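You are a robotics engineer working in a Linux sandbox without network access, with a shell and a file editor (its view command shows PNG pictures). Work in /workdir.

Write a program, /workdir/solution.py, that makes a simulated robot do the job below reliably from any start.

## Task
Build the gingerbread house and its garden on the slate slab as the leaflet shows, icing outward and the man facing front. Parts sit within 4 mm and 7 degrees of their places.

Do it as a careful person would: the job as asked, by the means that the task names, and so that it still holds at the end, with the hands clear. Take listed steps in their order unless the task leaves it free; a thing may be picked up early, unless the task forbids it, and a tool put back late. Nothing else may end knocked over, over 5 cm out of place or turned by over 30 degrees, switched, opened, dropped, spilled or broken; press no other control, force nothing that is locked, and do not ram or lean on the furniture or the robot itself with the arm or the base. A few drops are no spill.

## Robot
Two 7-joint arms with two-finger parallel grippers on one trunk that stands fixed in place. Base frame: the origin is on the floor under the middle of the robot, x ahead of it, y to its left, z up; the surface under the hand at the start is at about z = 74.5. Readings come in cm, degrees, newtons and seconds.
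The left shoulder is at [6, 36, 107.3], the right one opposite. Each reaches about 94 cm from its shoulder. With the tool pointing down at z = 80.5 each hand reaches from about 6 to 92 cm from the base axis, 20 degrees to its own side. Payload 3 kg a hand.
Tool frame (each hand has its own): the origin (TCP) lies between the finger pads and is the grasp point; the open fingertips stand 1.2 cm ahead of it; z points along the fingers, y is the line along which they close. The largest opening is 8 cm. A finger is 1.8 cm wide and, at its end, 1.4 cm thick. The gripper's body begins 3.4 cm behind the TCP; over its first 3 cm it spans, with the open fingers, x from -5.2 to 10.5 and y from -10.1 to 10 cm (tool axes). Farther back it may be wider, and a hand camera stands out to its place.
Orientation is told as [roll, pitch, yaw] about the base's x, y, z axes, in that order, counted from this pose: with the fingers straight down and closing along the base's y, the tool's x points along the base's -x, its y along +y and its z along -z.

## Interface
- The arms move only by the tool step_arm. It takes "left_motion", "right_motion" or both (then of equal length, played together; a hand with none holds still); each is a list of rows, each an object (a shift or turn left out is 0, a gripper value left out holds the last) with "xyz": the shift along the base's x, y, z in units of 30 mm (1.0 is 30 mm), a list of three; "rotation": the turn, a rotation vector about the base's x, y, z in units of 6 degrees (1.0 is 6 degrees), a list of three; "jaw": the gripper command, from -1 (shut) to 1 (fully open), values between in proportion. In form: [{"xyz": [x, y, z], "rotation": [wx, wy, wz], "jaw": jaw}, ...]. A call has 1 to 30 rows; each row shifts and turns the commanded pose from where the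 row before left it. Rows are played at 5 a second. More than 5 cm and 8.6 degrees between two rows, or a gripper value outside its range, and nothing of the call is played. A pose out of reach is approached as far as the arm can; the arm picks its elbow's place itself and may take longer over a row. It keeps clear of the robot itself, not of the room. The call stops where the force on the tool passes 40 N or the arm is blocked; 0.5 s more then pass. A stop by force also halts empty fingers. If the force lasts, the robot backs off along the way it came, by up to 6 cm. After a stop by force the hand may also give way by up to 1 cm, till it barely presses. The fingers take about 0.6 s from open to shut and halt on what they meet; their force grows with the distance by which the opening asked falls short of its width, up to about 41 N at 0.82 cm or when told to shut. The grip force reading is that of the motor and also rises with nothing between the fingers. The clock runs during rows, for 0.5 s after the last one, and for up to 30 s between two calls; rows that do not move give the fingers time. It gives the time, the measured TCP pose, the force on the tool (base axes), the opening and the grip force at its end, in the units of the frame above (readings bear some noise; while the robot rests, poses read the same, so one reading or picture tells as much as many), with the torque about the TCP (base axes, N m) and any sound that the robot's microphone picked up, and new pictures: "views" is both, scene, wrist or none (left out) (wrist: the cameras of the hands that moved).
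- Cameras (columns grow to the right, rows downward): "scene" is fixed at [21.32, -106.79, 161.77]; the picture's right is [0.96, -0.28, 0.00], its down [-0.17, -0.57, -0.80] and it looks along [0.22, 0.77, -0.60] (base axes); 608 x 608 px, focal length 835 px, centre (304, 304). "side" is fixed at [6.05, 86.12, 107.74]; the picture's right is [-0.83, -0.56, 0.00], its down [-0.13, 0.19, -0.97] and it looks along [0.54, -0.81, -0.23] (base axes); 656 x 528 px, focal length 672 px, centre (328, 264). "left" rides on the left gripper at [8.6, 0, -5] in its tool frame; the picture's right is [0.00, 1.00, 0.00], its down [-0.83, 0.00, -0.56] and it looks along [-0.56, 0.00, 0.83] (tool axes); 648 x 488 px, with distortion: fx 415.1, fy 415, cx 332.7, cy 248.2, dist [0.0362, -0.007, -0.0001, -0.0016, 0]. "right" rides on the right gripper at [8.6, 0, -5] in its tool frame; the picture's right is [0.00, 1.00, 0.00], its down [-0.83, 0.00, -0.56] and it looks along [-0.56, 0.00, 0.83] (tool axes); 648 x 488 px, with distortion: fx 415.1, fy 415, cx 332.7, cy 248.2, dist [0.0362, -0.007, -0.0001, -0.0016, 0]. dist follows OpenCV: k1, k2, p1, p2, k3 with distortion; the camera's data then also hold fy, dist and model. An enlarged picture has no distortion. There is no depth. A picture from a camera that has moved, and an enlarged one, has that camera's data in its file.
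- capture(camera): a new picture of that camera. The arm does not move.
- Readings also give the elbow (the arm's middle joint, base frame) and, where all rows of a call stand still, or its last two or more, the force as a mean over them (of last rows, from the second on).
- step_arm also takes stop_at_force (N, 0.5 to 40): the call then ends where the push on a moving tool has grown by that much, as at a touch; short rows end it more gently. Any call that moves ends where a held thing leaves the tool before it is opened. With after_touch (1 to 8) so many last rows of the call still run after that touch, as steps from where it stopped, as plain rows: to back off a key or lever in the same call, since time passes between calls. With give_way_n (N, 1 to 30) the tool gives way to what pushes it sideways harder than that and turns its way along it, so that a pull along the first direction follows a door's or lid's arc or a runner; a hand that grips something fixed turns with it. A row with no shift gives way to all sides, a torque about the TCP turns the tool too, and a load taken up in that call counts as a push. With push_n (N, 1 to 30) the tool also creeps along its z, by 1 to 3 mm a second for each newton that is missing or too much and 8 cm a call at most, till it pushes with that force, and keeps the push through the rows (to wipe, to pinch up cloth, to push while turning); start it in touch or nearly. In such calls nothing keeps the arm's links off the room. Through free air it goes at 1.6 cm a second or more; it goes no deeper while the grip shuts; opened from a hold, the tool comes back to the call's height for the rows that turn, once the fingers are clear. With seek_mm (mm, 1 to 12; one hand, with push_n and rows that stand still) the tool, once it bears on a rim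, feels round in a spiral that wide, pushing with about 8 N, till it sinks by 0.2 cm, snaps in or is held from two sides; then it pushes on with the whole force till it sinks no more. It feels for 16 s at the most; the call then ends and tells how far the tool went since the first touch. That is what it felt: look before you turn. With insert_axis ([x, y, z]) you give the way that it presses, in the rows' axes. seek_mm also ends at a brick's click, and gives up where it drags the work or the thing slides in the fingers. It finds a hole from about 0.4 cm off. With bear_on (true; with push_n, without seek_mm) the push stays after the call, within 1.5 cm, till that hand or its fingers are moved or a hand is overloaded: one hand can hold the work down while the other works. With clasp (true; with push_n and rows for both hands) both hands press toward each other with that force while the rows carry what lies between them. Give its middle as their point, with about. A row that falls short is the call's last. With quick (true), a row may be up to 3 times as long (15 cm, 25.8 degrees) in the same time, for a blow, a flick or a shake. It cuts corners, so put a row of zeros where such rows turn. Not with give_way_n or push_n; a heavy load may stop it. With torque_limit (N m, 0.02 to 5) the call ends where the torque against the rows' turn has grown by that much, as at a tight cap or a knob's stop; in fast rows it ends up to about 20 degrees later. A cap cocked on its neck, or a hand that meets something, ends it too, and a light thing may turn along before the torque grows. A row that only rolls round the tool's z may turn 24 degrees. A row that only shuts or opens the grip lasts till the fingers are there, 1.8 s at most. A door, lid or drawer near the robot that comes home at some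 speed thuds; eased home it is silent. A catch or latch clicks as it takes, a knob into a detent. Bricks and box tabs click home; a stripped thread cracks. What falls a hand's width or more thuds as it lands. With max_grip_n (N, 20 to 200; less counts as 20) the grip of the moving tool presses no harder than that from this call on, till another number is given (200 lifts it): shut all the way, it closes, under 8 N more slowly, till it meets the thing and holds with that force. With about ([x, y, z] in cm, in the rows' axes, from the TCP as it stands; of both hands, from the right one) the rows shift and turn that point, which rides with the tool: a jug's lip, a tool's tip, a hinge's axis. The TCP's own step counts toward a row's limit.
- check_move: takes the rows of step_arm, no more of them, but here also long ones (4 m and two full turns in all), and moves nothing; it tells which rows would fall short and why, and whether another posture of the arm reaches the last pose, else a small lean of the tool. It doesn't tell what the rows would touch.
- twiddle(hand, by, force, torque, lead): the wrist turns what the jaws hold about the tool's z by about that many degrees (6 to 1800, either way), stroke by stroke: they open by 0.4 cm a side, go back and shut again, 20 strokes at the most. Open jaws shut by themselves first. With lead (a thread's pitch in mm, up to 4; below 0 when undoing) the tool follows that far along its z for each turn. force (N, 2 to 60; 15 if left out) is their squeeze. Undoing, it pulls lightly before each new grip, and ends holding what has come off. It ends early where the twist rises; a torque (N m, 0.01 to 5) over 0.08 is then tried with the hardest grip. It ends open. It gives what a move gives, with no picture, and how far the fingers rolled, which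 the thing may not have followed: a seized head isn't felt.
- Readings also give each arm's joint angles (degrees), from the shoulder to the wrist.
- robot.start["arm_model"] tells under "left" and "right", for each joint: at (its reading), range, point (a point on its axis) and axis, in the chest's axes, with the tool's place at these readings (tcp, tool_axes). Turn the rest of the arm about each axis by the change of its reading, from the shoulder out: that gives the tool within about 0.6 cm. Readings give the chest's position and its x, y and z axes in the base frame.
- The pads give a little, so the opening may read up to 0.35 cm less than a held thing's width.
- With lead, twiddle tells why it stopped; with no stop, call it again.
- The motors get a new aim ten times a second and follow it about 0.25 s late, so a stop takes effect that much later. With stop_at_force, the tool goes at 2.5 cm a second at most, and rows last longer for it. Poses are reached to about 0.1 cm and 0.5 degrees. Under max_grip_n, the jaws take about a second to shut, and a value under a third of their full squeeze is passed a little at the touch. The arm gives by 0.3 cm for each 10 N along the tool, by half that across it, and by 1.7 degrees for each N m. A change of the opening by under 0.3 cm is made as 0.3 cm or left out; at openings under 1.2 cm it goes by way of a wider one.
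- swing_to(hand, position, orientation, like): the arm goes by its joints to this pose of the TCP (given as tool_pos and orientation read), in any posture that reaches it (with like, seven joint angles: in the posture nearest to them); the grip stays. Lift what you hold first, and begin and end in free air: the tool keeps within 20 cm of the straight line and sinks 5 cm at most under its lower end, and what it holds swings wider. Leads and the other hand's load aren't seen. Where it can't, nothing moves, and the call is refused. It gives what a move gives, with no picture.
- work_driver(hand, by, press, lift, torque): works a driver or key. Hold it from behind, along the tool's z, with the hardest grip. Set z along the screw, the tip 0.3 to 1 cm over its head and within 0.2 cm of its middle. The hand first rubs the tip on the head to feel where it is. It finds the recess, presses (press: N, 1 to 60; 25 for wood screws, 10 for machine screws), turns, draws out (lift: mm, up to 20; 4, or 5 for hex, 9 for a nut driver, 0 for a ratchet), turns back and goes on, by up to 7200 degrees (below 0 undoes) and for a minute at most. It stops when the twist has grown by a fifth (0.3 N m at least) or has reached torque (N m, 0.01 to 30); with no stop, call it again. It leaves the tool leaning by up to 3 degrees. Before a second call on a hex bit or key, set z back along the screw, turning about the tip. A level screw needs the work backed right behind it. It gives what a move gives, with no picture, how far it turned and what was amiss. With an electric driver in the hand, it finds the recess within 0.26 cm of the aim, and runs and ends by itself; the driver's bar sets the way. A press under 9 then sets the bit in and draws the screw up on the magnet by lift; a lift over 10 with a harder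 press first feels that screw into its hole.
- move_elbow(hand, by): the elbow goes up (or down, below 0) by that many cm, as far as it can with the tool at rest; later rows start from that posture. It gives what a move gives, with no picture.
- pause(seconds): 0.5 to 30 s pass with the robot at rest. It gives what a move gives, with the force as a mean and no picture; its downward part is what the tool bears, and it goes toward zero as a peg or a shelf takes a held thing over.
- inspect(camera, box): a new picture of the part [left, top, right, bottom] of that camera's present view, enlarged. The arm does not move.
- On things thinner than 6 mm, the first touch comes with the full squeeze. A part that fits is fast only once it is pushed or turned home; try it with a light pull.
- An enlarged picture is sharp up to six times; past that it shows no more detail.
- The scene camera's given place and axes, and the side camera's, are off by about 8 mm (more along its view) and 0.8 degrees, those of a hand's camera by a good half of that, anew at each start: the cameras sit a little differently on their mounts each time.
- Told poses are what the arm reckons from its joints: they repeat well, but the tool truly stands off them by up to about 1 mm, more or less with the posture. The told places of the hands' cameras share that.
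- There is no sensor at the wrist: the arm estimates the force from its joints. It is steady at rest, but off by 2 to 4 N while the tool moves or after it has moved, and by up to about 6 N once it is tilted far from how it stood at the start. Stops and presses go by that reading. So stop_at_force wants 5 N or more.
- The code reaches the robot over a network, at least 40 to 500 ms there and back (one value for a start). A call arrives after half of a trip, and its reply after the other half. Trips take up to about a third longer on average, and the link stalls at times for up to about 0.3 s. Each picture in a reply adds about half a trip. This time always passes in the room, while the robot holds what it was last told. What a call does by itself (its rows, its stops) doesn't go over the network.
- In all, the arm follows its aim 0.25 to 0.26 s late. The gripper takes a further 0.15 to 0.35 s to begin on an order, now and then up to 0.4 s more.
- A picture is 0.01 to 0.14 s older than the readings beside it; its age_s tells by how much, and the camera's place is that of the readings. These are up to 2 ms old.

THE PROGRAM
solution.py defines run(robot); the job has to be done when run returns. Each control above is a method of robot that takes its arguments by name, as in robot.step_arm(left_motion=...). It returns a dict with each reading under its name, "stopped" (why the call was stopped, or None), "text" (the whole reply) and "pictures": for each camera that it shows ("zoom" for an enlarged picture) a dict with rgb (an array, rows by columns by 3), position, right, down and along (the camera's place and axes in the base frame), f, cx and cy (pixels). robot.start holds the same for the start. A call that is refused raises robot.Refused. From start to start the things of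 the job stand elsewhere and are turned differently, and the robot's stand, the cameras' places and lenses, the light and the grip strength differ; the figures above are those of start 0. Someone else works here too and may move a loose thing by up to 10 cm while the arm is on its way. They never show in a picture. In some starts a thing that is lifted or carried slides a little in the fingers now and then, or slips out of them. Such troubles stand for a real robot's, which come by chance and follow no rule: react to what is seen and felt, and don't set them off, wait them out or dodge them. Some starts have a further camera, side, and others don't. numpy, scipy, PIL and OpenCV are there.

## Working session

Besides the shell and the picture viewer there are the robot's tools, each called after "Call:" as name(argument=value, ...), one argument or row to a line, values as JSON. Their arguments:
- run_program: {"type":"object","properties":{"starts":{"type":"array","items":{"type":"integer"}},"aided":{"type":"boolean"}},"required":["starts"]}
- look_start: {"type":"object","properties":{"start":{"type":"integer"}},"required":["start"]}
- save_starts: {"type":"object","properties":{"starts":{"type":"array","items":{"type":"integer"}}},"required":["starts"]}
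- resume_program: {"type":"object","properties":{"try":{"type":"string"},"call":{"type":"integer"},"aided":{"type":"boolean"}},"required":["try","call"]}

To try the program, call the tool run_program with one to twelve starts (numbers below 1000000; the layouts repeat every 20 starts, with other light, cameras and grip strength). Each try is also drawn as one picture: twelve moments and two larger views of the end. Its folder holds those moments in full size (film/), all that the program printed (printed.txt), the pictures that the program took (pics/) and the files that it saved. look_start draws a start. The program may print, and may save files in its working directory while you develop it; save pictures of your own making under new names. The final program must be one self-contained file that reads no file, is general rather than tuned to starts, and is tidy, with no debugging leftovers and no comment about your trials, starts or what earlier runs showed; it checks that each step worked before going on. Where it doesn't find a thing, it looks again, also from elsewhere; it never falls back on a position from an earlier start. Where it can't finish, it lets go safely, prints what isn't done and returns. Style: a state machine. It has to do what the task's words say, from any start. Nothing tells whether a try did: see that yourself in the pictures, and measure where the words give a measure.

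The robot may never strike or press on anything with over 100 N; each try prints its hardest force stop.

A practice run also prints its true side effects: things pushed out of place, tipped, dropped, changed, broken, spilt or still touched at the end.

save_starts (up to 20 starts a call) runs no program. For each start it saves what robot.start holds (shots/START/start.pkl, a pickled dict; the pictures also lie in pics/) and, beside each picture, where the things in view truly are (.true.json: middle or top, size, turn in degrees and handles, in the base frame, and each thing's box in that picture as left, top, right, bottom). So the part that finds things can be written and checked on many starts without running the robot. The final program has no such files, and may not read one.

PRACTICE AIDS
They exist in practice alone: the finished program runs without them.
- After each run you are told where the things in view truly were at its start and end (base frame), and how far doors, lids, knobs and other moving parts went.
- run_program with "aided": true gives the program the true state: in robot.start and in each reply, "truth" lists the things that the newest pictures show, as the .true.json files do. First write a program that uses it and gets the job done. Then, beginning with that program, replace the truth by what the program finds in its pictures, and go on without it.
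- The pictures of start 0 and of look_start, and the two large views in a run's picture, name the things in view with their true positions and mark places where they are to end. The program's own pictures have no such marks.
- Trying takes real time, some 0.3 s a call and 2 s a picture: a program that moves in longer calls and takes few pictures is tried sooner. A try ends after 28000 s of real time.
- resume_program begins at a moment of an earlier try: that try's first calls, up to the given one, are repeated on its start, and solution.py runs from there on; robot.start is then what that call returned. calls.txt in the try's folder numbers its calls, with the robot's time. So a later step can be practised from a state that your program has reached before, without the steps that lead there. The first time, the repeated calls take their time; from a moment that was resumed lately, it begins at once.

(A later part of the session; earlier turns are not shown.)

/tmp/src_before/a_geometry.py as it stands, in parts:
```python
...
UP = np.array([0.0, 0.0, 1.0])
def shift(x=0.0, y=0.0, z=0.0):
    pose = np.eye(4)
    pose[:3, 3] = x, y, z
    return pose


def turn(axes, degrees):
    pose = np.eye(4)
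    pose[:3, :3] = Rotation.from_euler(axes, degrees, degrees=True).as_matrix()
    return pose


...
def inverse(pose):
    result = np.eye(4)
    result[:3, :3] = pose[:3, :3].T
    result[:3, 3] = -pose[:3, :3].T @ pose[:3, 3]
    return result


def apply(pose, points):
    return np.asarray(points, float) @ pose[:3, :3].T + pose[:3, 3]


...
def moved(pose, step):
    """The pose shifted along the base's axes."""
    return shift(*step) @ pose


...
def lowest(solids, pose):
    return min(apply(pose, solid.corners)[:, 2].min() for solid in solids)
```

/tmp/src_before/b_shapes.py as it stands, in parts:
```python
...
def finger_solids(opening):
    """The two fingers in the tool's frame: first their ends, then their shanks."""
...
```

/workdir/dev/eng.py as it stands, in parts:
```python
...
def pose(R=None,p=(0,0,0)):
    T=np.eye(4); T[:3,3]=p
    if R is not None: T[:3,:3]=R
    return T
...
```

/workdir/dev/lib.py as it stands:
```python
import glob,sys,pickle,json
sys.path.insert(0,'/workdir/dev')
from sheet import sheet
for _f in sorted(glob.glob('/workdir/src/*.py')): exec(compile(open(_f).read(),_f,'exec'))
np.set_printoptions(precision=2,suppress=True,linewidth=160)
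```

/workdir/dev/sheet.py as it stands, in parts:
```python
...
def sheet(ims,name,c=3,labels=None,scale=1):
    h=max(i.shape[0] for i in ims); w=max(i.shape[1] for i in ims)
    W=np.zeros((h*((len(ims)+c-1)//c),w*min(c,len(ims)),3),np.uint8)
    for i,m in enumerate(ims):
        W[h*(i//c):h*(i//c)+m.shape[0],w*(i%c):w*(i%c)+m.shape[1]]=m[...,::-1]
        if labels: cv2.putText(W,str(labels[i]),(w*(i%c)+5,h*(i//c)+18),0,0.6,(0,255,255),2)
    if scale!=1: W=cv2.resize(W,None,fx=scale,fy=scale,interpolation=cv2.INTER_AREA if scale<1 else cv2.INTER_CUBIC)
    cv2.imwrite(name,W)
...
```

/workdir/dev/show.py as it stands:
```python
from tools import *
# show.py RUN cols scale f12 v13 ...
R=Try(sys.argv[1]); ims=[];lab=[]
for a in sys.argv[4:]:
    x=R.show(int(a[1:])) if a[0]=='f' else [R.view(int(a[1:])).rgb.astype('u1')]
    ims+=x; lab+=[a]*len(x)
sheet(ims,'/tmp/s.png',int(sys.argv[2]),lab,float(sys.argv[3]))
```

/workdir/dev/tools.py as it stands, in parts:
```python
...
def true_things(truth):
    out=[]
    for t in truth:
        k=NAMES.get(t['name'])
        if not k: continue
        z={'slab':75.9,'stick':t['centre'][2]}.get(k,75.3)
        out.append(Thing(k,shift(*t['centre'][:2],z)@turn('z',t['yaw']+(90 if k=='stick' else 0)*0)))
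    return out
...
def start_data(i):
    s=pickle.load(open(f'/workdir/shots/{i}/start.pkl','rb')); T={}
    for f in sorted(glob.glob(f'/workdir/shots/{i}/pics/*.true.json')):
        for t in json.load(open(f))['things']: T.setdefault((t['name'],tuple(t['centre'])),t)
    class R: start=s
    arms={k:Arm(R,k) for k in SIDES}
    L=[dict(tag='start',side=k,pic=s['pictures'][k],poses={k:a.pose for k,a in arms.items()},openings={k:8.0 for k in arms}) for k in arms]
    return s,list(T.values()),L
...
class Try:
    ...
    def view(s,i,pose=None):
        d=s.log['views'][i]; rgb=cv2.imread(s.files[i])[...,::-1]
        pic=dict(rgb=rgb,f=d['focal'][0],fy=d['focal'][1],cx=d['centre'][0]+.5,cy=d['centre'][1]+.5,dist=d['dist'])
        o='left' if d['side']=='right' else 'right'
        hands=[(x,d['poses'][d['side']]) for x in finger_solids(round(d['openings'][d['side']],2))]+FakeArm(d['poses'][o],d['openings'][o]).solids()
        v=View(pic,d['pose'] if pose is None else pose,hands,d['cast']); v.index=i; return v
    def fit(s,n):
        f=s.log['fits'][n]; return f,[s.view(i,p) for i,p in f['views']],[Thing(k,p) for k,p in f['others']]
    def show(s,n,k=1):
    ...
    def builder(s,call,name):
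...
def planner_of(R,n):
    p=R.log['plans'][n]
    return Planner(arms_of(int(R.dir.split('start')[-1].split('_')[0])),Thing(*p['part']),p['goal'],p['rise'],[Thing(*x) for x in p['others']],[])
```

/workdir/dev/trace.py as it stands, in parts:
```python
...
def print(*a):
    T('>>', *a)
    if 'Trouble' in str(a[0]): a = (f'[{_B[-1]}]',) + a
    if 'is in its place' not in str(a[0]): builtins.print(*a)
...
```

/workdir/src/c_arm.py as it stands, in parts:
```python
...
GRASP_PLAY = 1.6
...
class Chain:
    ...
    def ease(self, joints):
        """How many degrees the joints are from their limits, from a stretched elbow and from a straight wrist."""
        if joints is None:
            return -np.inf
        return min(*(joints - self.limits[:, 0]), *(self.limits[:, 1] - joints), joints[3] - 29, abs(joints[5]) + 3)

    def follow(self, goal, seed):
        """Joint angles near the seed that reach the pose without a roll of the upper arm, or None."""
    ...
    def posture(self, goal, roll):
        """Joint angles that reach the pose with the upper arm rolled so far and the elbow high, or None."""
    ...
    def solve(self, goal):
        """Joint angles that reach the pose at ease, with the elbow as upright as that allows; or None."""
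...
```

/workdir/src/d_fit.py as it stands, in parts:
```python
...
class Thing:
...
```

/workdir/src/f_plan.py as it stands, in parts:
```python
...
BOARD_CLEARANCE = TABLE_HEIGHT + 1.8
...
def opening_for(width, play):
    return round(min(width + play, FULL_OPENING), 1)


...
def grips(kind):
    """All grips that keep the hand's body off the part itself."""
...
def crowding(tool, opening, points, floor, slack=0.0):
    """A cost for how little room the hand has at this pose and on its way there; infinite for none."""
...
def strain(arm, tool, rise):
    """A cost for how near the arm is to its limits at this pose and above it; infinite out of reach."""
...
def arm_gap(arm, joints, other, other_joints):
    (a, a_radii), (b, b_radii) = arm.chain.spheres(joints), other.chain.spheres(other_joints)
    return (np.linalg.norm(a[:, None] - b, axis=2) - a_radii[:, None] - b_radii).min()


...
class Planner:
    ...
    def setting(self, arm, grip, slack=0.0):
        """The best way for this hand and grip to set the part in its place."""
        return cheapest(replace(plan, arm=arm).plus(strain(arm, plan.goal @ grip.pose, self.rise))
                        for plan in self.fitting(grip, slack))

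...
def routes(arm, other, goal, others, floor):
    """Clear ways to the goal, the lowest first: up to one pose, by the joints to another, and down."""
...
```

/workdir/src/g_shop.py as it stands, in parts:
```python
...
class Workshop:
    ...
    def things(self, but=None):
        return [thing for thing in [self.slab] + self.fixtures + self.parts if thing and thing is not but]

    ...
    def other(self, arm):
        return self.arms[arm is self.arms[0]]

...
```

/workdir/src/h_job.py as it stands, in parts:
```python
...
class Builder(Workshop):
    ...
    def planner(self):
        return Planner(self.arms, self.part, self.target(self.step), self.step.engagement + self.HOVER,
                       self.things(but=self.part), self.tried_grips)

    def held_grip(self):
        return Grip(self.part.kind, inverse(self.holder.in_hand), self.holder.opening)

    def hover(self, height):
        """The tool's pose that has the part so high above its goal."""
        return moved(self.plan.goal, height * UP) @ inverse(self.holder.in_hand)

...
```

View /tmp/s.png

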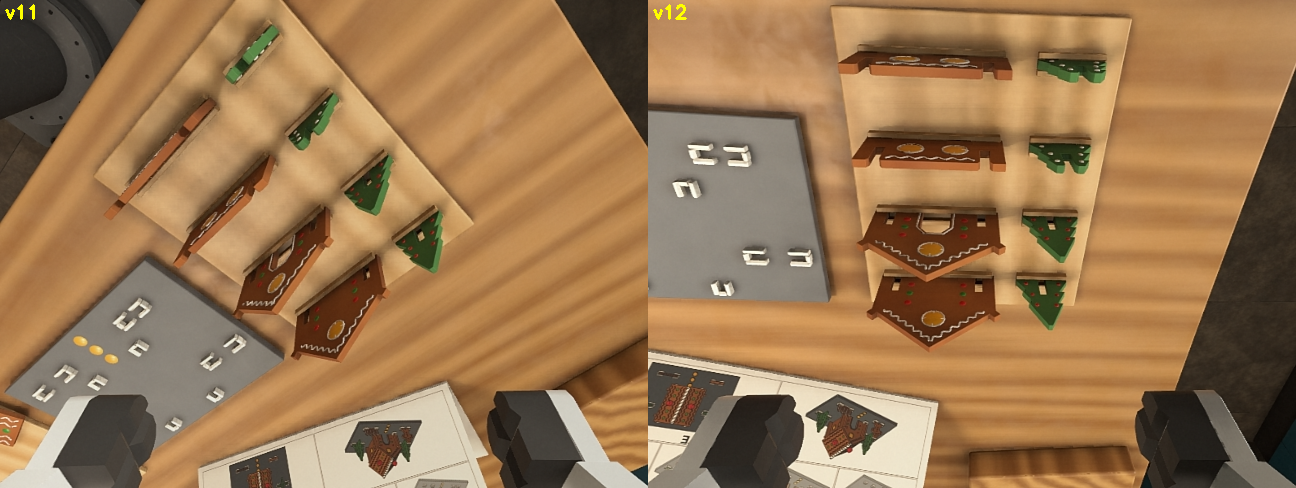

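```bash
cd /workdir && grep -n "Trouble" runs/014_start11/trace.txt runs/014_start23/trace.txt | head; n=$(grep -n "no grip fits" runs/014_start11/trace.txt | head -1 | cut -d: -f1); sed -n "$((n-7)),$((n+28))p" runs/014_start11/trace.txt | cut -c1-200 | grep -v "seen 0"; echo; n=$(grep -n "was stopped on its way" runs/014_start23/trace.txt | head -1 | cut -d: -f1); sed -n "$((n-12)),$((n+45))p" runs/014_start23/trace.txt | cut -c1-250 | grep -v "seen 0\|slab v"
```

```text
runs/014_start11/trace.txt:195:>> Trouble: no grip fits the stick
runs/014_start23/trace.txt:312:>> Trouble: the left arm was stopped on its way
runs/014_start23/trace.txt:314:>> Trouble: the tall tree slipped out of the fingers
runs/014_start23/trace.txt:335:>> Trouble: no grip fits the tall tree
runs/014_start23/trace.txt:355:>> Trouble: no grip fits the tall tree
runs/014_start23/trace.txt:375:>> Trouble: no grip fits the tall tree
runs/014_start23/trace.txt:419:>> Trouble: the tall tree is not seen where it was
choose [right roof] call 238 t 377.4 real 597
locate [candy stick] call 238 t 377.4 real 597
   fit#100 slab v[93, 94] agree 0.64 seen 242 [-0.07  0.01  0.02  0.07 -0.08 -0.03]
   fit#101 stick v[94] agree 0.85 seen 121 [ 0.02 -0.05 -0.11  0.03  0.92  0.25]
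   transfer NO PLAN 0s
   relay NO PLAN 0s
   fetch NO PLAN 0s
>> Trouble: no grip fits the stick
recover [candy stick] call 241 t 382.1 real 603
search [candy stick] call 242 t 382.1 real 606
   fit#102 slab v[95] agree 0.61 seen 326 [ 0.07  0.2  -0.05 -0.    0.01  0.07]
   fit#103 slab v[96] agree 0.57 seen 439 [-0.06  0.03  0.07  0.02 -0.01 -0.07]
   fit#104 slab v[97] agree 0.51 seen 209 [-0.02 -0.03 -0.1   0.03 -0.03 -0.01]
   fit#105 slab v[98] agree 0.49 seen 539 [ 0.01  0.27 -0.04  0.03 -0.02  0.05]
   fit#106 roof v[95, 96, 97, 98] agree 0.52 seen 250 [-0.05  0.02 -0.02  0.03 -0.37 -0.92]
   fit#107 roof v[95, 96, 97, 98] agree 0.83 seen 30 [-0.05  0.05  0.02  0.18 -0.19 -0.17]
   fit#110 man v[95, 96, 97, 98] agree 0.64 seen 308 [ 0.03 -0.15 -0.11  0.4   0.16  0.35]
   fit#113 fence v[95, 96, 97, 98] agree 0.75 seen 210 [ 0.05 -0.21 -0.18 -0.28  0.13  0.28]
   fit#114 stick v[95, 96, 97, 98] agree 0.64 seen 496 [-0.02 -0.13 -0.06  0.57 -0.29 -0.15]
choose [candy stick] call 251 t 410.5 real 629
locate [candy stick] call 251 t 410.5 real 629
   fit#115 slab v[99, 100] agree 0.45 seen 119 [-0.08  0.08 -0.08  0.01 -0.04  0.06]
   fit#116 stick v[100] agree 0.82 seen 122 [-0.02 -0.03 -0.03  0.72  0.23 -0.22]
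   transfer right [-0.  -0.   0.8] w 1.0 tilt 1 0 drop 0.05 cost 2.4 1s
reach [candy stick] call 254 t 414.5 real 637
   fit#117 stick v[101] agree 0.76 seen 124 [-0.07  0.09  0.02 -0.45  0.04  0.11]
grasp [candy stick] call 257 t 421.0 real 643
   fit#118 stick v[102] agree 0.74 seen 90 [-0.01 -0.02 -0.03 -0.1   0.01 -0.03]
   closed 0.9
lift [candy stick] call 261 t 424.5 real 648
carry [candy stick] call 262 t 428.5 real 651
   setting right [ 0.  -0.   0.8] w 0.9 tilt 2 0 drop 0.05 cost 0.7 0s

   fit#153 tall tree v[146] agree 0.69 seen 151 [ 0.1  -0.   -0.06  0.4   0.25 -0.76]
   transfer left [0.   0.17 5.23] w 3.6 tilt 15 15 drop 0.05 cost 3.7 20s
reach [right tall tree] call 381 t 674.7 real 1095
   fit#154 tall tree v[147] agree 0.67 seen 138 [-0.08  0.04 -0.08 -0.33 -0.01  0.42]
grasp [right tall tree] call 385 t 692.5 real 1109
   fit#155 tall tree v[148] agree 0.67 seen 131 [-0.    0.   -0.01  0.    0.13  0.04]
   closed 3.34
lift [right tall tree] call 389 t 696.1 real 1114
carry [right tall tree] call 390 t 700.2 real 1117
   setting left [0.   0.17 5.23] w 3.34 tilt 15 15 drop 0.05 cost 0.2 0s
   STOP left stopped (left hand): the held thing left the tool; the commanded pose is now the measured  [] [-1.3, -0.7, 0.3] left to go [-3.8  -4.33  1.03] w 1.73
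>> Trouble: the left arm was stopped on its way
recover [right tall tree] call 393 t 708.0 real 1128
>> Trouble: the tall tree slipped out of the fingers
recover [right tall tree] call 394 t 708.0 real 1131
search [right tall tree] call 395 t 708.0 real 1133
   identify#160 v[149, 150, 151, 152] 1/1 14s tall tree [55.3 -9.9 75.3] up [ 0.24  0.96 -0.1 ]
   fit#161 stick v[149, 150, 151, 152] agree 0.72 seen 368 [ 0.05  0.    0.05 -0.11  0.36  0.  ]
   fit#162 tall tree v[149, 150, 151, 152] agree 0.59 seen 268 [-0.02 -0.04 -0.06  0.63  0.18 -0.58]
   fit#163 short tree v[149, 150, 151, 152] agree 0.67 seen 402 [ 0.01 -0.02 -0.03  0.22  0.2  -0.22]
   fit#164 man v[149, 150, 151, 152] agree 0.64 seen 313 [-0.02 -0.08 -0.1   0.42  0.04  0.84]
   fit#165 fence v[149, 150, 151, 152] agree 0.80 seen 120 [-0.01 -0.18 -0.13  0.47 -0.26  0.59]
   fit#166 tall tree v[149, 150, 151, 152] agree 0.59 seen 628 [ 0.    0.    0.    0.05  0.06 -0.01]
choose [right tall tree] call 404 t 735.1 real 1168
locate [right tall tree] call 404 t 735.1 real 1168
   fit#168 tall tree v[154] agree 0.69 seen 183 [-0.03  0.04  0.07  0.03 -0.24  0.11]
   transfer NO PLAN 1s
   relay NO PLAN 5s
   fetch NO PLAN 0s
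>> Trouble: no grip fits the tall tree
recover [right tall tree] call 407 t 744.7 real 1184
search [right tall tree] call 408 t 744.7 real 1190
   fit#173 stick v[155, 156, 157, 158] agree 0.70 seen 342 [ 0.05  0.    0.05 -0.42  0.3   0.02]
   fit#174 tall tree v[155, 156, 157, 158] agree 0.61 seen 289 [-0.04  0.03 -0.11  0.35  0.41  0.87]
   fit#175 short tree v[155, 156, 157, 158] agree 0.63 seen 376 [-0.01 -0.   -0.04  0.32  0.02 -0.21]
   fit#176 man v[155, 156, 157, 158] agree 0.63 seen 322 [-0.02 -0.08 -0.09  0.24 -0.14  0.97]
   fit#177 fence v[155, 156, 157, 158] agree 0.82 seen 96 [-0.07 -0.    0.02  0.51 -0.68  0.87]
   fit#178 tall tree v[155, 156, 157, 158] agree 0.60 seen 667 [ 0.01 -0.04 -0.09 -0.05  0.26 -0.21]
choose [right tall tree] call 416 t 770.5 real 1207
locate [right tall tree] call 416 t 770.5 real 1207
   fit#180 tall tree v[160] agree 0.71 seen 183 [-0.02  0.01  0.03  0.01  0.1   0.02]
   transfer NO PLAN 1s
   relay NO PLAN 12s
   fetch NO PLAN 0s
>> Trouble: no grip fits the tall tree
recover [right tall tree] call 419 t 774.9 real 1226
search [right tall tree] call 420 t 774.9 real 1232
```

```bash
cd /workdir && export PYTHONPATH=dev:$PYTHONPATH && python3 dev/show.py 014_start23 3 0.8 f168 v149 v150 v151 v152 v153
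```

```text
(no output)
```

View /tmp/s.png

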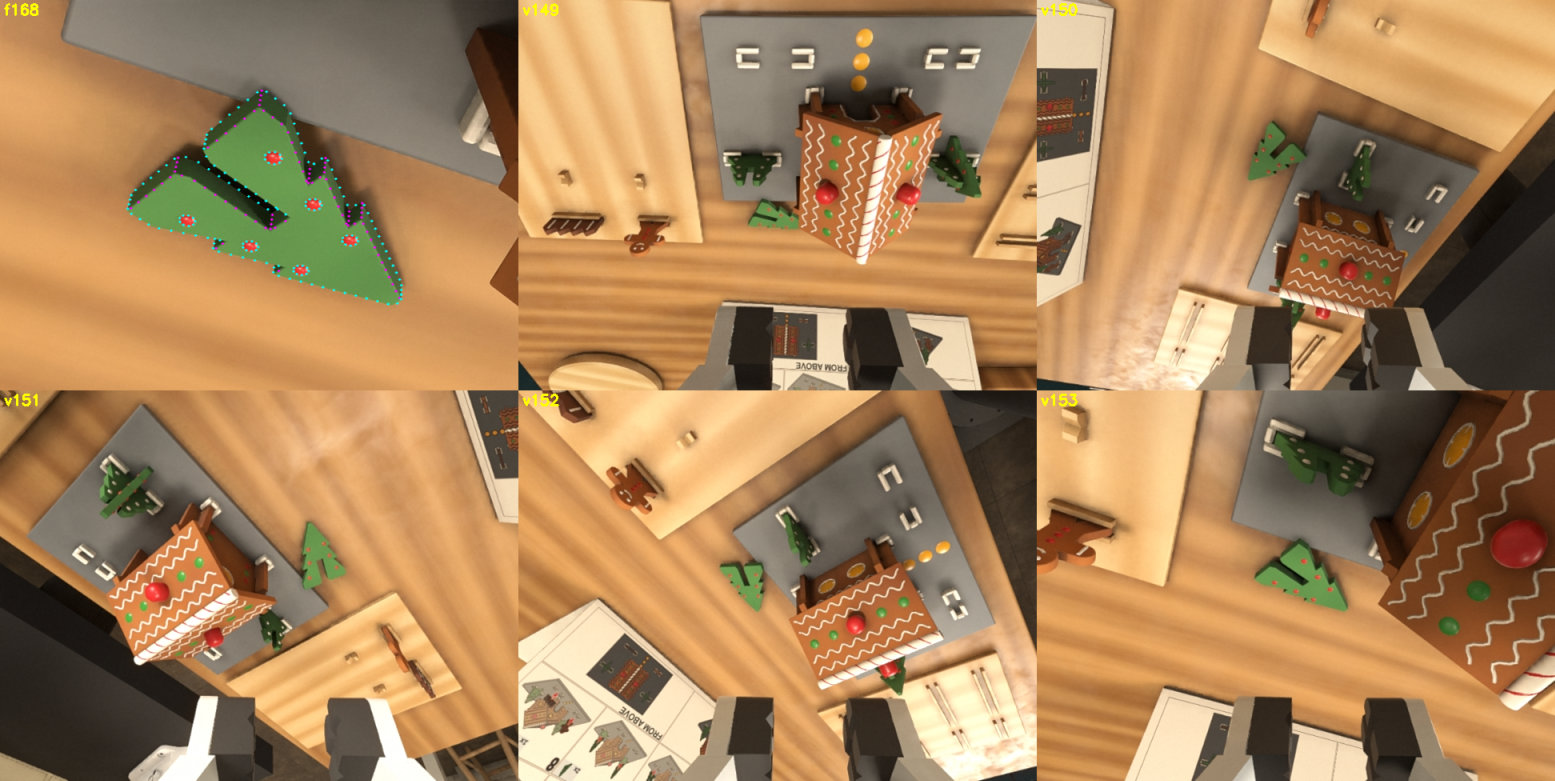

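```bash
cd /workdir && for s in 14 16 27; do echo == $s; grep -v "fit#" runs/014_start$s/trace.txt | grep -B4 -A0 "Trouble\|STOP\|SHORT" | grep -v "^recover\|^search\|^choose\|^--" | cut -c1-260; done
```

```text
== 14
   closed 0.67
lift [door gable] call 121 t 223.6 real 360
carry [door gable] call 122 t 227.6 real 363
   setting left [-0.    0.    9.25] w 0.67 tilt 0 0 drop 0.05 cost 0.1 0s
   STOP left stopped in row 2 (left hand): the held thing left the tool; the commanded pose is now the  [] [0.5, -2.0, 0.6] left to go [ 0.02  0.02 -0.07] w 0.0
>> Trouble: the door gable slipped out of the fingers
carry [plain gable] call 179 t 337.1 real 498
   setting left [-0.06 -0.    9.24] w 0.67 tilt 15 15 drop 0.05 cost 0.2 0s
align [plain gable] call 188 t 351.8 real 526
insert [plain gable] call 189 t 354.0 real 528
   STOP left stopped in row 10 (left hand): the force on the tool changed by as much as was asked; the  [] [0.2, -3.1, -0.7] left to go [-0.04  0.04 -2.17] w 0.67
carry [candy stick] call 284 t 501.2 real 744
   setting right [0.  0.  0.8] w 0.87 tilt 0 0 drop 0.05 cost 0.8 0s
align [candy stick] call 292 t 518.9 real 770
insert [candy stick] call 293 t 521.0 real 771
   SHORT right [0.27 0.38] [  38.9    7.3    4.5  140.7   -1.    32.1 -138.4] 
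   REFUSED swing_to it found no way there; nothing moved
   REFUSED swing_to it found no way there; nothing moved
   REFUSED swing_to it found no way there; nothing moved
   REFUSED swing_to it found no way there; nothing moved
>> Trouble: the right arm finds no clear way
   REFUSED swing_to it found no way there; nothing moved
   REFUSED swing_to it found no way there; nothing moved
   REFUSED swing_to it found no way there; nothing moved
   REFUSED swing_to it found no way there; nothing moved
>> Trouble: the right arm finds no clear way
   REFUSED swing_to it found no way there; nothing moved
   REFUSED swing_to it found no way there; nothing moved
   REFUSED swing_to it found no way there; nothing moved
   REFUSED swing_to it found no way there; nothing moved
>> Trouble: the right arm finds no clear way
   REFUSED swing_to it found no way there; nothing moved
   REFUSED swing_to it found no way there; nothing moved
   REFUSED swing_to it found no way there; nothing moved
   REFUSED swing_to it found no way there; nothing moved
>> Trouble: the right arm finds no clear way
   closed 0.62
lift [right short tree] call 687 t 1022.2 real 1418
carry [right short tree] call 688 t 1026.3 real 1420
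   setting right [0.86 0.   5.64] w 0.62 tilt 15 15 drop 0.05 cost 0.2 0s
   STOP right stopped in row 6 (right hand): the held thing left the tool; the commanded pose is now the ['heard: thud'] [0.3, -0.5, 2.7] left to go [-0.02  0.04 -9.24] w 0.06
>> Trouble: the short tree slipped out of the fingers
   closed 6.02
lift [fence] call 812 t 1279.7 real 1729
carry [fence] call 813 t 1283.9 real 1731
   setting right [0.   0.09 2.34] w 5.99 tilt 14 15 drop 0.05 cost 2.0 0s
>> Trouble: the right arm finds no clear way
carry [fence] call 819 t 1297.1 real 1746
   setting right [0.   0.09 2.34] w 5.99 tilt 14 15 drop 0.05 cost 2.0 0s
>> Trouble: the right arm finds no clear way
   REFUSED swing_to it found no way there; nothing moved
carry [fence] call 827 t 1313.8 real 1767
   setting right [0.   0.09 2.34] w 5.99 tilt 14 15 drop 0.05 cost 2.0 0s
>> Trouble: the right arm finds no clear way
put_down [fence] call 833 t 1327.8 real 1785
   STOP right stopped in row 13 (right hand): the force on the tool changed by as much as was asked; the [] [-0.5, -1.0, 1.9] left to go [-0.03 -0.05 -1.05] w 5.99
== 16
carry [left wall] call 58 t 114.8 real 219
   setting right [ 0.   -0.    4.45] w 0.67 tilt 0 0 drop 0.05 cost 0.1 0s
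align [left wall] call 65 t 126.7 real 241
insert [left wall] call 66 t 128.3 real 243
   STOP right stopped in row 10 (right hand): the force on the tool changed by as much as was asked; the [] [-1.2, -0.1, 0.2] left to go [ 0.    0.01 -0.35] w 0.67
carry [candy stick] call 250 t 394.8 real 631
   setting right [-0.  -0.   0.8] w 0.89 tilt 1 0 drop 0.05 cost 0.9 0s
align [candy stick] call 258 t 408.6 real 651
insert [candy stick] call 259 t 410.3 real 653
   STOP right stopped in row 3 (right hand): the force on the tool changed by as much as was asked; the  [] [2.0, -0.1, 0.1] left to go [-0.06 -0.03 -0.28] w 0.89
   REFUSED swing_to it found no way there; nothing moved
   REFUSED swing_to it found no way there; nothing moved
   REFUSED swing_to it found no way there; nothing moved
   REFUSED swing_to it found no way there; nothing moved
>> Trouble: the right arm finds no clear way
   REFUSED swing_to it found no way there; nothing moved
   REFUSED swing_to it found no way there; nothing moved
   REFUSED swing_to it found no way there; nothing moved
   REFUSED swing_to it found no way there; nothing moved
>> Trouble: the right arm finds no clear way
carry [man] call 552 t 889.3 real 1368
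   setting right [ 0.   -0.    5.65] w 0.67 tilt 0 0 drop 0.05 cost 0.1 0s
align [man] call 559 t 905.8 real 1398
insert [man] call 560 t 907.6 real 1400
   STOP right stopped in row 2 (right hand): the force on the tool changed by as much as was asked; the  [] [0.0, -0.3, -0.4] left to go [-0.03  0.01 -0.08] w 0.67
   closed 6.05
lift [fence] call 582 t 958.9 real 1480
carry [fence] call 583 t 963.1 real 1483
   setting right [0.   0.17 2.3 ] w 6.05 tilt 30 30 drop 0.05 cost 1.9 0s
>> Trouble: the right arm finds no clear way
carry [fence] call 585 t 966.6 real 1493
   setting right [0.   0.17 2.3 ] w 6.05 tilt 30 30 drop 0.05 cost 1.9 0s
>> Trouble: the right arm finds no clear way
carry [fence] call 586 t 966.6 real 1498
   setting right [0.   0.17 2.3 ] w 6.05 tilt 30 30 drop 0.05 cost 1.9 0s
>> Trouble: the right arm finds no clear way
put_down [fence] call 587 t 966.6 real 1503
   STOP right stopped in row 13 (right hand): the force on the tool changed by as much as was asked; the [] [0.0, 0.0, -1.3] left to go [ 0.03 -0.02 -0.93] w 6.05
   closed 6.05
lift [fence] call 611 t 1042.5 real 1579
carry [fence] call 612 t 1047.0 real 1581
   setting right [0.   0.18 2.3 ] w 6.05 tilt 31 30 drop 0.05 cost 1.9 0s
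>> Trouble: the right arm finds no clear way
carry [fence] call 615 t 1054.5 real 1591
   setting right [0.   0.18 2.3 ] w 6.05 tilt 31 30 drop 0.05 cost 1.9 0s
   REFUSED swing_to it found no way there; nothing moved
>> Trouble: the right arm finds no clear way
carry [fence] call 621 t 1068.8 real 1609
   setting right [0.   0.18 2.3 ] w 6.05 tilt 31 30 drop 0.05 cost 1.9 0s
>> Trouble: the right arm finds no clear way
put_down [fence] call 625 t 1080.2 real 1624
   STOP right stopped in row 10 (right hand): the force on the tool changed by as much as was asked; the [] [1.9, 0.4, 0.3] left to go [ 0.02 -0.01 -1.8 ] w 6.05
   transfer NO PLAN 0s
   relay left [-0.83 -1.05  1.7 ] w 3.4 tilt 29 False drop 0.0 cost 11.1 51s
reach [fence] call 644 t 1136.0 real 1737
grasp [fence] call 648 t 1171.4 real 1757
   STOP left stopped in row 8 (left hand): the force on the tool changed by as much as was asked; the c [] [0.2, 0.1, 0.7] left to go [-0.05 -0.47 -0.92] w 4.99
>> Trouble: the fingers met something at the fence
   transfer NO PLAN 0s
   relay left [-0.83 -1.05  1.7 ] w 3.4 tilt 29 False drop 0.0 cost 12.5 48s
reach [fence] call 664 t 1201.9 real 1830
grasp [fence] call 668 t 1236.9 real 1849
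   STOP left stopped in row 9 (left hand): the force on the tool changed by as much as was asked; the c [] [-0.2, -0.3, -1.8] left to go [-0.08 -0.43 -0.93] w 4.99
>> Trouble: the fingers met something at the fence
   transfer NO PLAN 0s
   relay left [-1.07 -1.01  1.7 ] w 3.4 tilt 14 False drop 0.0 cost 13.2 44s
reach [fence] call 684 t 1267.7 real 1920
grasp [fence] call 688 t 1307.0 real 1943
   STOP left stopped in row 9 (left hand): the force on the tool changed by as much as was asked; the c [] [1.2, -0.9, -0.9] left to go [-0.09 -0.32 -0.93] w 4.99
>> Trouble: the fingers met something at the fence
   transfer NO PLAN 0s
   relay left [-0.83 -1.05  1.7 ] w 3.4 tilt 29 False drop 0.0 cost 14.0 42s
reach [fence] call 704 t 1339.9 real 2011
grasp [fence] call 708 t 1375.0 real 2033
   STOP left stopped in row 9 (left hand): the force on the tool passed its limit at 40 N (the readings [] [0.3, -0.6, 0.0] left to go [-0.16 -0.46 -0.92] w 4.99
>> Trouble: the fingers met something at the fence
   setting NO PLAN 0s
present [fence] call 732 t 1450.0 real 2132
   handover NO PLAN 28s
put_down [fence] call 732 t 1450.0 real 2160
   STOP left stopped in row 12 (left hand): the force on the tool changed by as much as was asked; the  [] [2.7, 1.2, -1.8] left to go [-0.05 -0.01 -1.05] w 6.0
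   relay NO PLAN 34s
   fetch left [-0.   -1.04  2.5 ] w 6.4 tilt 1 False drop 0.0 cost 6.4 0s
reach [fence] call 750 t 1513.2 real 2257
grasp [fence] call 754 t 1552.1 real 2282
>> Trouble: the fence is no longer where it was
== 27
carry [left wall] call 58 t 118.9 real 213
   setting right [0.   0.   4.45] w 0.67 tilt 1 0 drop 0.05 cost 0.1 0s
align [left wall] call 65 t 129.7 real 234
insert [left wall] call 66 t 131.3 real 236
   STOP right stopped in row 10 (right hand): the force on the tool changed by as much as was asked; the [] [0.3, -0.7, 0.2] left to go [-0.02  0.01 -0.38] w 0.67
   REFUSED swing_to it found no way there; nothing moved
   REFUSED swing_to it found no way there; nothing moved
   REFUSED swing_to it found no way there; nothing moved
   REFUSED swing_to it found no way there; nothing moved
>> Trouble: the right arm finds no clear way
   closed 6.06
lift [fence] call 493 t 830.5 real 1344
carry [fence] call 494 t 834.2 real 1346
   setting right [0.   0.09 2.34] w 6.06 tilt 15 15 drop 0.05 cost 2.2 0s
>> Trouble: the right arm finds no clear way
carry [fence] call 498 t 845.7 real 1363
   setting right [0.   0.09 2.34] w 6.06 tilt 15 15 drop 0.05 cost 2.2 0s
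>> Trouble: the right arm finds no clear way
carry [fence] call 502 t 857.1 real 1379
   setting right [0.   0.09 2.34] w 6.06 tilt 15 15 drop 0.05 cost 2.2 0s
>> Trouble: the right arm finds no clear way
put_down [fence] call 506 t 867.6 real 1394
   STOP right stopped in row 15 (right hand): the held thing left the tool; the commanded pose is now th [] [0.9, -1.1, 0.5] left to go [-0.02  0.13 -0.58] w 5.34
>> Trouble: the right hand was stopped on its way down
>> Trouble: the fence slipped out of the fingers
   relay NO PLAN 37s
   fetch left [0.   0.95 1.3 ] w 6.4 tilt 1 False drop 0.0 cost 5.1 0s
reach [fence] call 525 t 920.1 real 1485
grasp [fence] call 528 t 954.1 real 1503
   STOP left stopped in row 9 (left hand): the force on the tool changed by as much as was asked; the c [] [1.5, 0.9, 1.6] left to go [-0.08  0.01 -0.67] w 8.0
>> Trouble: the fingers met something at the fence
   relay NO PLAN 33s
   fetch left [0.   0.95 1.3 ] w 6.4 tilt 1 False drop 0.0 cost 6.6 0s
reach [fence] call 543 t 984.4 real 1563
grasp [fence] call 546 t 1018.0 real 1582
   STOP left stopped in row 8 (left hand): the force on the tool changed by as much as was asked; the c [] [1.2, 0.9, 0.5] left to go [-0.04  0.04 -0.6 ] w 8.0
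>> Trouble: the fingers met something at the fence
   setting NO PLAN 0s
present [fence] call 569 t 1088.0 real 1665
   handover NO PLAN 28s
put_down [fence] call 569 t 1088.0 real 1693
   STOP left stopped in row 11 (left hand): the force on the tool changed by as much as was asked; the  [] [0.8, 0.1, 0.7] left to go [-0.06  0.05 -1.69] w 6.03
   transfer NO PLAN 1s
   relay right [0.83 1.05 1.7 ] w 3.4 tilt 30 False drop 0.0 cost 9.3 63s
reach [fence] call 587 t 1145.9 real 1811
grasp [fence] call 590 t 1180.5 real 1831
   SHORT right [0.3  0.32] [ 22.6  16.6  -5.4 153.1 -48.7  33.7 -17.3] 
```

```bash
cd /workdir && export PYTHONPATH=dev:$PYTHONPATH && cat dev/fallen.py; cat > /tmp/t2.py <<'E'
from tools import *
R=Try('014_start11')
n=[i for i,p in enumerate(R.log['plans']) if not p['ok']][0]
P=planner_of(R,n)
print(P.part.pose, P.floor, len(P.grips), np.isfinite(P.pick_slants).sum())
for i in np.flatnonzero(P.pick_slants<np.inf)[:12]:
    g=P.grips[i]; tool=P.part.pose@g.pose; op=opening_for(g.width,GRASP_PLAY)
    print(g.fits, crowding(tool,op,P.at_part,P.floor), lowest(finger_solids(op),tool)-P.floor, [strain(a,tool,3) for a in P.arms])
E
python3 /tmp/t2.py
```

```text
from tools import *
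# fallen.py seed n [kind]: plans for parts that lie flat at random places
rng=np.random.default_rng(int(sys.argv[1]))
tl=lambda T:round(np.degrees(np.arccos(np.clip(-T[2,2],-1,1))))
for trial in range(int(sys.argv[2])):
    i=rng.integers(20); s,T,L=start_data(i)
    class R: start=s
    B=Builder(R); things=true_things(T); B.slab=[t for t in things if t.kind=='slab'][0]; B.parts=sorted([t for t in things if t.kind!='slab'],key=lambda t:t.middle[0])
    B.fixtures=[Thing('leaflet',shift(*B.slab.pose[:3,3]))]+[Thing(f"{p.kind} rails",p.pose) for p in B.parts if p.kind in PLATES]
    ks=[k for k,st in enumerate(B.steps) if len(sys.argv)<4 or st.kind in sys.argv[3:]]; k=rng.choice(ks)
    for st in B.steps[:k+1]:
        ps=[t for t in B.loose() if t.kind==st.kind]
        if not ps: ps=[Thing(st.kind,B.slab.pose)]; B.parts+=ps
        part=ps[0]; home=part.middle; part.pose=B.target(st)
    B.step=st; B.part=part; goal=part.middle
    for _ in range(200):
        u=rng.random(); xy=(home*(1-u)+goal*u)[:2]+rng.normal(size=2)*3
        flip=turn('x',rng.choice([90,-90])) if part.kind in PLATES else turn('x',0) if part.kind=='stick' else rng.choice([np.eye(4),turn('x',180)@turn('y',rng.choice([20,-20]))])
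        pose=turn('z',rng.uniform(0,360))@flip@shift(*-part.shape.middle)
        on=(np.abs(apply(inverse(B.slab.pose),np.r_[xy,0])[:2])<(15,10)).all()
        pose=shift(*xy,(76.72 if on else 75.3)-lowest(part.shape.solids,pose))@pose
        part.pose=pose
        if room(part.shape.solids,pose,skins(B.things(but=part)),0.1)>0: break
    t=time.time(); P=B.planner(); p=P.transfer(); how='direct'
    if not p: p=P.relay(); how='handover'
    loc=apply(inverse(B.slab.pose),part.middle).round()
    if p:
        h=P.handover(p.arm,p.grip) if how=='handover' else None
        print(trial,i,st.name,loc,how,p.arm.side,p.grip.pose[:3,3].round(1),'w',p.grip.width,'tilt',tl(part.pose@p.grip.pose),round(p.cost,1),('->',h.grip.pose[:3,3].round(1),h.grip.width,round(h.cost,1),h.goal[:3,3].round()) if h else '',f'{time.time()-t:.0f}s',flush=True)
    else: print(trial,i,st.name,loc,'NO PLAN','takeable' if P.fetch() else 'not takeable',f'{time.time()-t:.0f}s',flush=True)
[[ -1.    -0.09   0.02  61.6 ]
 [  0.09  -1.     0.   -33.37]
 [  0.02   0.     1.    76.6 ]
 [  0.     0.     0.     1.  ]] 76.09364236715774 96 40
True inf 0.06493991139758748 [inf, 0.0]
True inf 0.06493991139758748 [inf, 0.0]
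True inf -0.0493751986078621 [inf, 0.0]
True inf -0.0493751986078621 [inf, 0.0]
True inf -0.13023590816639796 [inf, 0.0]
True inf -0.13023590816641217 [inf, 0.0]
True inf -0.2333109606519912 [inf, 0.0]
True inf -0.23515192518054562 [inf, inf]
True inf -0.13100382276330436 [inf, inf]
True inf -0.13100382276330436 [inf, 0.0]
True inf -0.0506256622063006 [inf, np.float64(0.6872998342619028)]
True inf -0.0506256622063006 [inf, 0.0]
```

```bash
cd /workdir && export PYTHONPATH=dev:$PYTHONPATH && cat > /tmp/t2.py <<'E'
from tools import *
for name,call in (('014_start14',813),('014_start16',583),('014_start27',494)):
    R=Try(name); B=R.builder(call,'carry'); arm=B.holder; other=B.other(arm)
    B.plan=B.planner().setting(arm,B.held_grip(),B.SLACK); goal=B.hover(B.step.engagement+B.HOVER)
    f=arm.chain.solve(goal)
    print(name,'goal',goal[:3,3],'z',goal[:3,2],'x',goal[:3,0],'now',arm.joints,'final',f,'gap',f is not None and arm_gap(arm,f,other,other.joints))
    print('  at place',arm.chain.solve(B.hover(0)))
    for roll in (0,30,-30,55,-55,75,-75):
        j=arm.chain.posture(goal,roll*arm.chain.outward); print('   roll',roll,j,j is not None and round(arm.chain.ease(j)))
    seed=f
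    for h in (3,6,10,14,19):
        if seed is None: break
        seed=arm.chain.follow(moved(goal,h*UP),seed); print('   up',h,seed,arm.chain.ease(seed))
    print('  routes',len(list(routes(arm,other,goal,B.things(but=arm.held),BOARD_CLEARANCE))))
E
python3 /tmp/t2.py; grep -A3 "^locate \[.* short tree" runs/014_start14/trace.txt | grep transfer;  grep -A3 "^locate \[.* tree" runs/014_start16/trace.txt | grep transfer; grep  "^reach \[.* tree" runs/014_start16/trace.txt runs/014_start14/trace.txt runs/014_start27/trace.txt
```

```text
014_start14 goal [ 31.74 -11.72  80.84] z [ 0.26  0.01 -0.97] x [0.96 0.05 0.26] now [ -3.4  22.1  -0.1 132.4   0.1  39.8  -0.5] final [-22.71  14.85  55.   158.33 -92.53  18.9  -62.5 ] gap 24.505689611679678
  at place [   2.76   16.83   30.    154.81 -101.07   15.57  -52.44]
   roll 0 [ 33.63   8.4   -0.   158.32 -87.59   7.62 -62.48] 11
   roll 30 [ 64.19   9.62 -30.   158.61 -84.47   3.15 -63.62] 6
   roll -30 [  3.04   9.77  30.   158.24 -89.94  12.12 -62.16] 15
   roll 55 [ 90.36  13.97 -55.   160.16 -75.23  -3.06 -69.85] 6
   roll -55 [-22.71  14.85  55.   158.33 -92.53  18.9  -62.5 ] 16
   roll 75 None False
   roll -75 [-45.48  35.48  75.   159.1  -98.95  39.39 -65.59] 15
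   up 3 [-20.36   0.85  55.   163.44 -69.37   9.1  -80.07] 10.559209028311699
   up 6 [  -4.79  -13.32   55.    171.08   -1.36    6.41 -131.03] 2.9152162214543296
   up 10 [   2.97  -25.85   55.    169.9    28.87   18.58 -152.93] 4.102627445532903
   up 14 [   3.06  -38.38   55.    167.87   37.91   31.83 -160.59] 6.128943281942128
   up 19 [  -1.18  -52.61   55.    164.08   43.41   47.99 -167.22] 9.916572509276364
  routes 0
014_start16 goal [ 34.96 -20.63  80.8 ] z [ 0.5   0.04 -0.87] x [0.86 0.07 0.5 ] now [-16.5  29.5  -0.6 118.7  -3.   61.4  -4.1] final [  57.34    6.58  -30.    159.02 -146.16   14.94  -11.39] gap 25.76242456917233
  at place [  27.01   11.24   -0.    158.16 -147.31   20.56  -11.45]
   roll 0 [  25.44    5.36   -0.    159.96 -142.81   17.01  -17.83] 14
   roll 30 [  57.34    6.58  -30.    159.02 -146.16   14.94  -11.39] 15
   roll -30 [  14.75   25.88   30.    172.74   39.46  -49.9  -180.3 ] -17
   roll 55 [  86.81   11.82  -55.    157.08 -154.89   11.37    4.14] 9
   roll -55 [ -14.06   43.41   55.    168.89   48.48  -64.71 -202.13] -32
   roll 75 None False
   roll -75 None False
   up 3 [  52.64   -1.93  -30.    162.47 -134.46   13.66  -29.53] 11.526495214392952
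   up 6 [  48.46  -10.77  -30.    166.58 -120.11   13.57  -49.5 ] 7.41506553862439
   up 10 [ 45.36 -23.55 -30.   172.49 -98.    16.5  -76.43] 1.5120423857704282
   up 14 [ 46.6  -37.07 -30.   176.43 -78.1   24.23 -97.2 ] -2.4302749230758423
   up 19 [  51.98  -51.48  -30.    176.38  -63.88   37.88 -109.94] -2.38473385394434
  routes 0
014_start27 goal [ 31.48 -13.31  80.84] z [ 0.26  0.   -0.97] x [0.97 0.01 0.26] now [ -9.2  22.4  -0.8 131.8  -0.6  40.4  -1.5] final [  1.06   8.48  30.   159.86 -92.04  11.61 -59.57] gap 24.736824122566993
  at place [   0.81   15.77   30.    156.36 -103.35   15.29  -49.6 ]
   roll 0 [ 31.56   7.36  -0.   159.79 -90.61   7.65 -59.3 ] 11
   roll 30 [ 62.08   8.5  -30.   159.81 -88.8    3.69 -59.4 ] 7
   roll -30 [  1.06   8.48  30.   159.86 -92.04  11.61 -59.57] 14
   roll 55 [ 87.88  12.76 -55.   160.24 -84.55  -2.09 -61.13] 5
   roll -55 [-24.73  12.87  55.   160.03 -93.93  17.46 -60.25] 14
   roll 75 None False
   roll -75 [-47.38  30.58  75.   160.83 -98.78  35.14 -63.45] 13
   up 3 [  2.73  -1.17  30.   165.5  -69.59   7.83 -79.22] 8.497519490275778
   up 6 [  10.82  -11.82   30.    171.98  -29.15    7.75 -111.17] 2.0235231332771946
   up 10 [  19.21  -22.96   30.    173.23    0.8    16.67 -133.14] 0.7685090957124032
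   up 14 [  21.04  -32.53   30.    171.86   10.02   27.05 -140.74] 2.136340434900177
   up 19 [  20.06  -41.94   30.    168.49   14.46   39.18 -145.86] 5.512016046269736
  routes 0
   transfer right [-0.8   0.    5.05] w 0.7 tilt 0 0 drop 0.05 cost 3.7 23s
   transfer right [0.74 0.   5.64] w 0.7 tilt 15 15 drop 0.05 cost 4.2 23s
   transfer right [0.74 0.   4.44] w 0.7 tilt 15 15 drop 0.05 cost 4.2 24s
   transfer right [-0.8   0.    3.85] w 0.7 tilt 0 0 drop 0.05 cost 4.3 33s
   transfer right [-0.98  0.    2.58] w 0.7 tilt 45 45 drop 0.05 cost 4.2 27s
   transfer right [0.86 0.   5.64] w 0.7 tilt 15 15 drop 0.05 cost 3.7 14s
   transfer right [0.74 0.   5.04] w 0.7 tilt 15 15 drop 0.05 cost 3.2 32s
   transfer right [-0.86  0.    5.04] w 0.7 tilt 15 15 drop 0.05 cost 3.2 16s
   transfer right [0.86 0.   3.84] w 0.7 tilt 15 15 drop 0.05 cost 3.8 39s
   transfer right [0.8  0.   5.65] w 0.7 tilt 0 0 drop 0.05 cost 3.5 21s
   transfer right [-0.   -0.17  5.23] w 3.6 tilt 15 15 drop 0.05 cost 4.0 18s
   transfer left [0.   0.17 5.23] w 3.6 tilt 15 15 drop 0.05 cost 3.6 13s
runs/014_start16/trace.txt:reach [left short tree] call 273 t 426.5 real 718
runs/014_start16/trace.txt:reach [left short tree] call 339 t 511.8 real 808
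runs/014_start16/trace.txt:reach [left short tree] call 405 t 597.8 real 921
runs/014_start16/trace.txt:reach [right short tree] call 440 t 685.1 real 1077
runs/014_start16/trace.txt:reach [left tall tree] call 474 t 749.4 real 1181
runs/014_start16/trace.txt:reach [right tall tree] call 508 t 810.9 real 1271
runs/014_start14/trace.txt:reach [left short tree] call 307 t 537.7 real 827
runs/014_start14/trace.txt:reach [left short tree] call 407 t 643.8 real 944
runs/014_start14/trace.txt:reach [left short tree] call 493 t 742.6 real 1066
runs/014_start14/trace.txt:reach [left short tree] call 580 t 845.6 real 1190
runs/014_start14/trace.txt:reach [left short tree] call 648 t 938.8 real 1300
runs/014_start14/trace.txt:reach [right short tree] call 679 t 1002.1 real 1402
runs/014_start14/trace.txt:reach [left tall tree] call 705 t 1072.2 real 1482
runs/014_start14/trace.txt:reach [right tall tree] call 738 t 1133.0 real 1552
runs/014_start27/trace.txt:reach [left short tree] call 272 t 420.4 real 695
runs/014_start27/trace.txt:reach [left short tree] call 317 t 495.4 real 776
runs/014_start27/trace.txt:reach [right short tree] call 353 t 569.7 real 914
runs/014_start27/trace.txt:reach [left tall tree] call 386 t 631.6 real 1028
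runs/014_start27/trace.txt:reach [right tall tree] call 419 t 686.4 real 1117
```

```bash
cd /workdir && export PYTHONPATH=dev:$PYTHONPATH && grep -A2 "^reach \[fence\] call \(644\|525\|704\)" runs/014_start16/trace.txt runs/014_start27/trace.txt | grep fit; grep -B8 "^reach \[fence\] call \(644\|525\)" runs/014_start16/trace.txt runs/014_start27/trace.txt | grep "fit.*fence"; python3 - <<'E'
import json,glob
for i in (0,5):
  seen=set()
  for f in glob.glob(f'/workdir/shots/{i}/pics/*.true.json'):
    for t in json.load(open(f))['things']:
        if 'board' in t['name'] and t['name'] not in seen: seen.add(t['name']); print(t)
E
```

```text
runs/014_start16/trace.txt-   fit#260 fence v[204] agree 0.78 seen 79 [-0.09  0.07  0.18  0.04 -0.03 -0.08]
runs/014_start16/trace.txt-   fit#296 fence v[225] agree 0.76 seen 79 [-0.11  0.03  0.17  0.05 -0.05 -0.12]
runs/014_start27/trace.txt-   fit#222 fence v[190] agree 0.87 seen 93 [-0.13 -0.05  0.05 -0.25  0.05  0.1 ]
runs/014_start16/trace.txt-   fit#256 fence v[198, 199, 200, 201] agree 0.11 seen 304 [0.22 0.03 0.04 0.64 0.14 2.88]
runs/014_start16/trace.txt-   fit#259 fence v[203] agree 0.90 seen 108 [ 0.02 -0.11 -0.16  0.72  1.71  0.6 ]
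runs/014_start27/trace.txt-   fit#219 fence v[184, 185, 186, 187] agree 0.85 seen 346 [ 0.    0.   -0.   -0.13 -0.22  0.  ]
runs/014_start27/trace.txt-   fit#221 fence v[189] agree 0.92 seen 106 [ 0.04  0.08 -0.04  0.7  -0.62  0.2 ]
{'name': 'first biscuit board', 'centre': [53.3, 37.2, 75.3], 'size': [24.0, 30.0, 1.6], 'yaw': -86.0, 'tilt': 0, 'foot_top_z': [74.5, 76.1], 'box': [30, 357, 387, 514]}
{'name': 'first biscuit board', 'centre': [47.1, 27.2, 75.3], 'size': [24.0, 30.0, 1.6], 'yaw': -89.0, 'tilt': 0, 'foot_top_z': [74.5, 76.1], 'box': [32, 371, 412, 528]}
```

```bash
cd /workdir && export PYTHONPATH=dev:$PYTHONPATH && python3 - <<'E'
from tools import *
a=Try('014_start16'); b=Try('014_start27')
ims=[a.view(202).rgb.astype('u1'),a.show(260)[0],a.view(199).rgb.astype('u1'),b.view(188).rgb.astype('u1'),b.show(222)[0],b.view(185).rgb.astype('u1')]
sheet(ims,'/tmp/s.png',3,['16','16','16','27','27','27'],0.8)
for R,n in ((a,260),(b,222)):
    f,V,O=R.fit(n); print(Thing('fence',f['result']).middle, f['result'][2,:3], apply(inverse(O[0].pose),Thing('fence',f['result']).middle))
for i in (0,5,1,2,3,7):
    s,T,L=start_data(i)
    th=true_things(T)
    for t in T:
        if 'board' in t['name']:
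            P=shift(*t['centre'][:2],75.3)@turn('z',t['yaw'])
            print(i,t['name'],t['size'],[(x.kind,apply(inverse(P),x.pose[:3,3])[:2].round(1).tolist()) for x in th if np.abs(apply(inverse(P),x.pose[:3,3])[:2]).max()<14 and x.kind!='roof'])
E
```

```text
[57.5  13.47 74.86] [-0.01 -1.    0.01] [-23.62  18.1   -1.04]
[56.34  7.43 74.79] [ 0.01  1.   -0.01] [-11.96  17.99  -1.11]
0 first biscuit board [24.0, 30.0, 1.6] [('wall', [3.9, -11.5]), ('door gable', [4.0, 2.9]), ('short tree', [-7.5, -11.5]), ('tall tree', [-7.5, 3.0]), ('wall', [4.0, -4.6]), ('plain gable', [4.1, 10.9]), ('short tree', [-7.5, -4.5]), ('tall tree', [-7.4, 11.0])]
5 first biscuit board [24.0, 30.0, 1.6] [('wall', [4.0, -11.6]), ('door gable', [4.1, 2.9]), ('short tree', [-7.5, -11.6]), ('tall tree', [-7.4, 2.9]), ('wall', [4.0, -4.6]), ('plain gable', [4.0, 10.9]), ('short tree', [-7.5, -4.6]), ('tall tree', [-7.5, 10.9])]
1 second biscuit board [24.0, 30.0, 1.8] [('man', [-6.0, 11.0]), ('fence', [4.0, 11.0]), ('stick', [-1.0, 4.5])]
1 first biscuit board [24.0, 30.0, 1.6] [('wall', [4.0, -11.5]), ('door gable', [4.0, 3.0]), ('short tree', [-7.5, -11.5]), ('tall tree', [-7.5, 3.0]), ('wall', [4.0, -4.5]), ('plain gable', [4.0, 11.0]), ('short tree', [-7.5, -4.5]), ('tall tree', [-7.5, 11.0])]
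2 first biscuit board [24.0, 30.0, 1.6] [('wall', [3.9, -11.5]), ('door gable', [3.9, 3.0]), ('short tree', [-7.6, -11.5]), ('tall tree', [-7.5, 3.0]), ('wall', [3.9, -4.5]), ('plain gable', [4.0, 10.9]), ('short tree', [-7.5, -4.5]), ('tall tree', [-7.5, 11.1])]
2 second biscuit board [24.0, 30.0, 1.8] [('man', [-6.0, 11.0]), ('fence', [4.0, 11.0]), ('stick', [-1.0, 4.5])]
3 first biscuit board [24.0, 30.0, 1.6] [('wall', [3.9, -11.5]), ('door gable', [4.0, 3.0]), ('short tree', [-7.6, -11.4]), ('tall tree', [-7.5, 3.1]), ('wall', [3.9, -4.5]), ('plain gable', [4.1, 11.0]), ('short tree', [-7.6, -4.4]), ('tall tree', [-7.4, 11.1])]
7 first biscuit board [24.0, 30.0, 1.6] [('wall', [4.0, -11.4]), ('door gable', [3.9, 3.1]), ('short tree', [-7.5, -11.5]), ('tall tree', [-7.6, 3.0]), ('wall', [4.0, -4.4]), ('plain gable', [4.0, 11.1]), ('short tree', [-7.5, -4.5]), ('tall tree', [-7.5, 11.0])]
```

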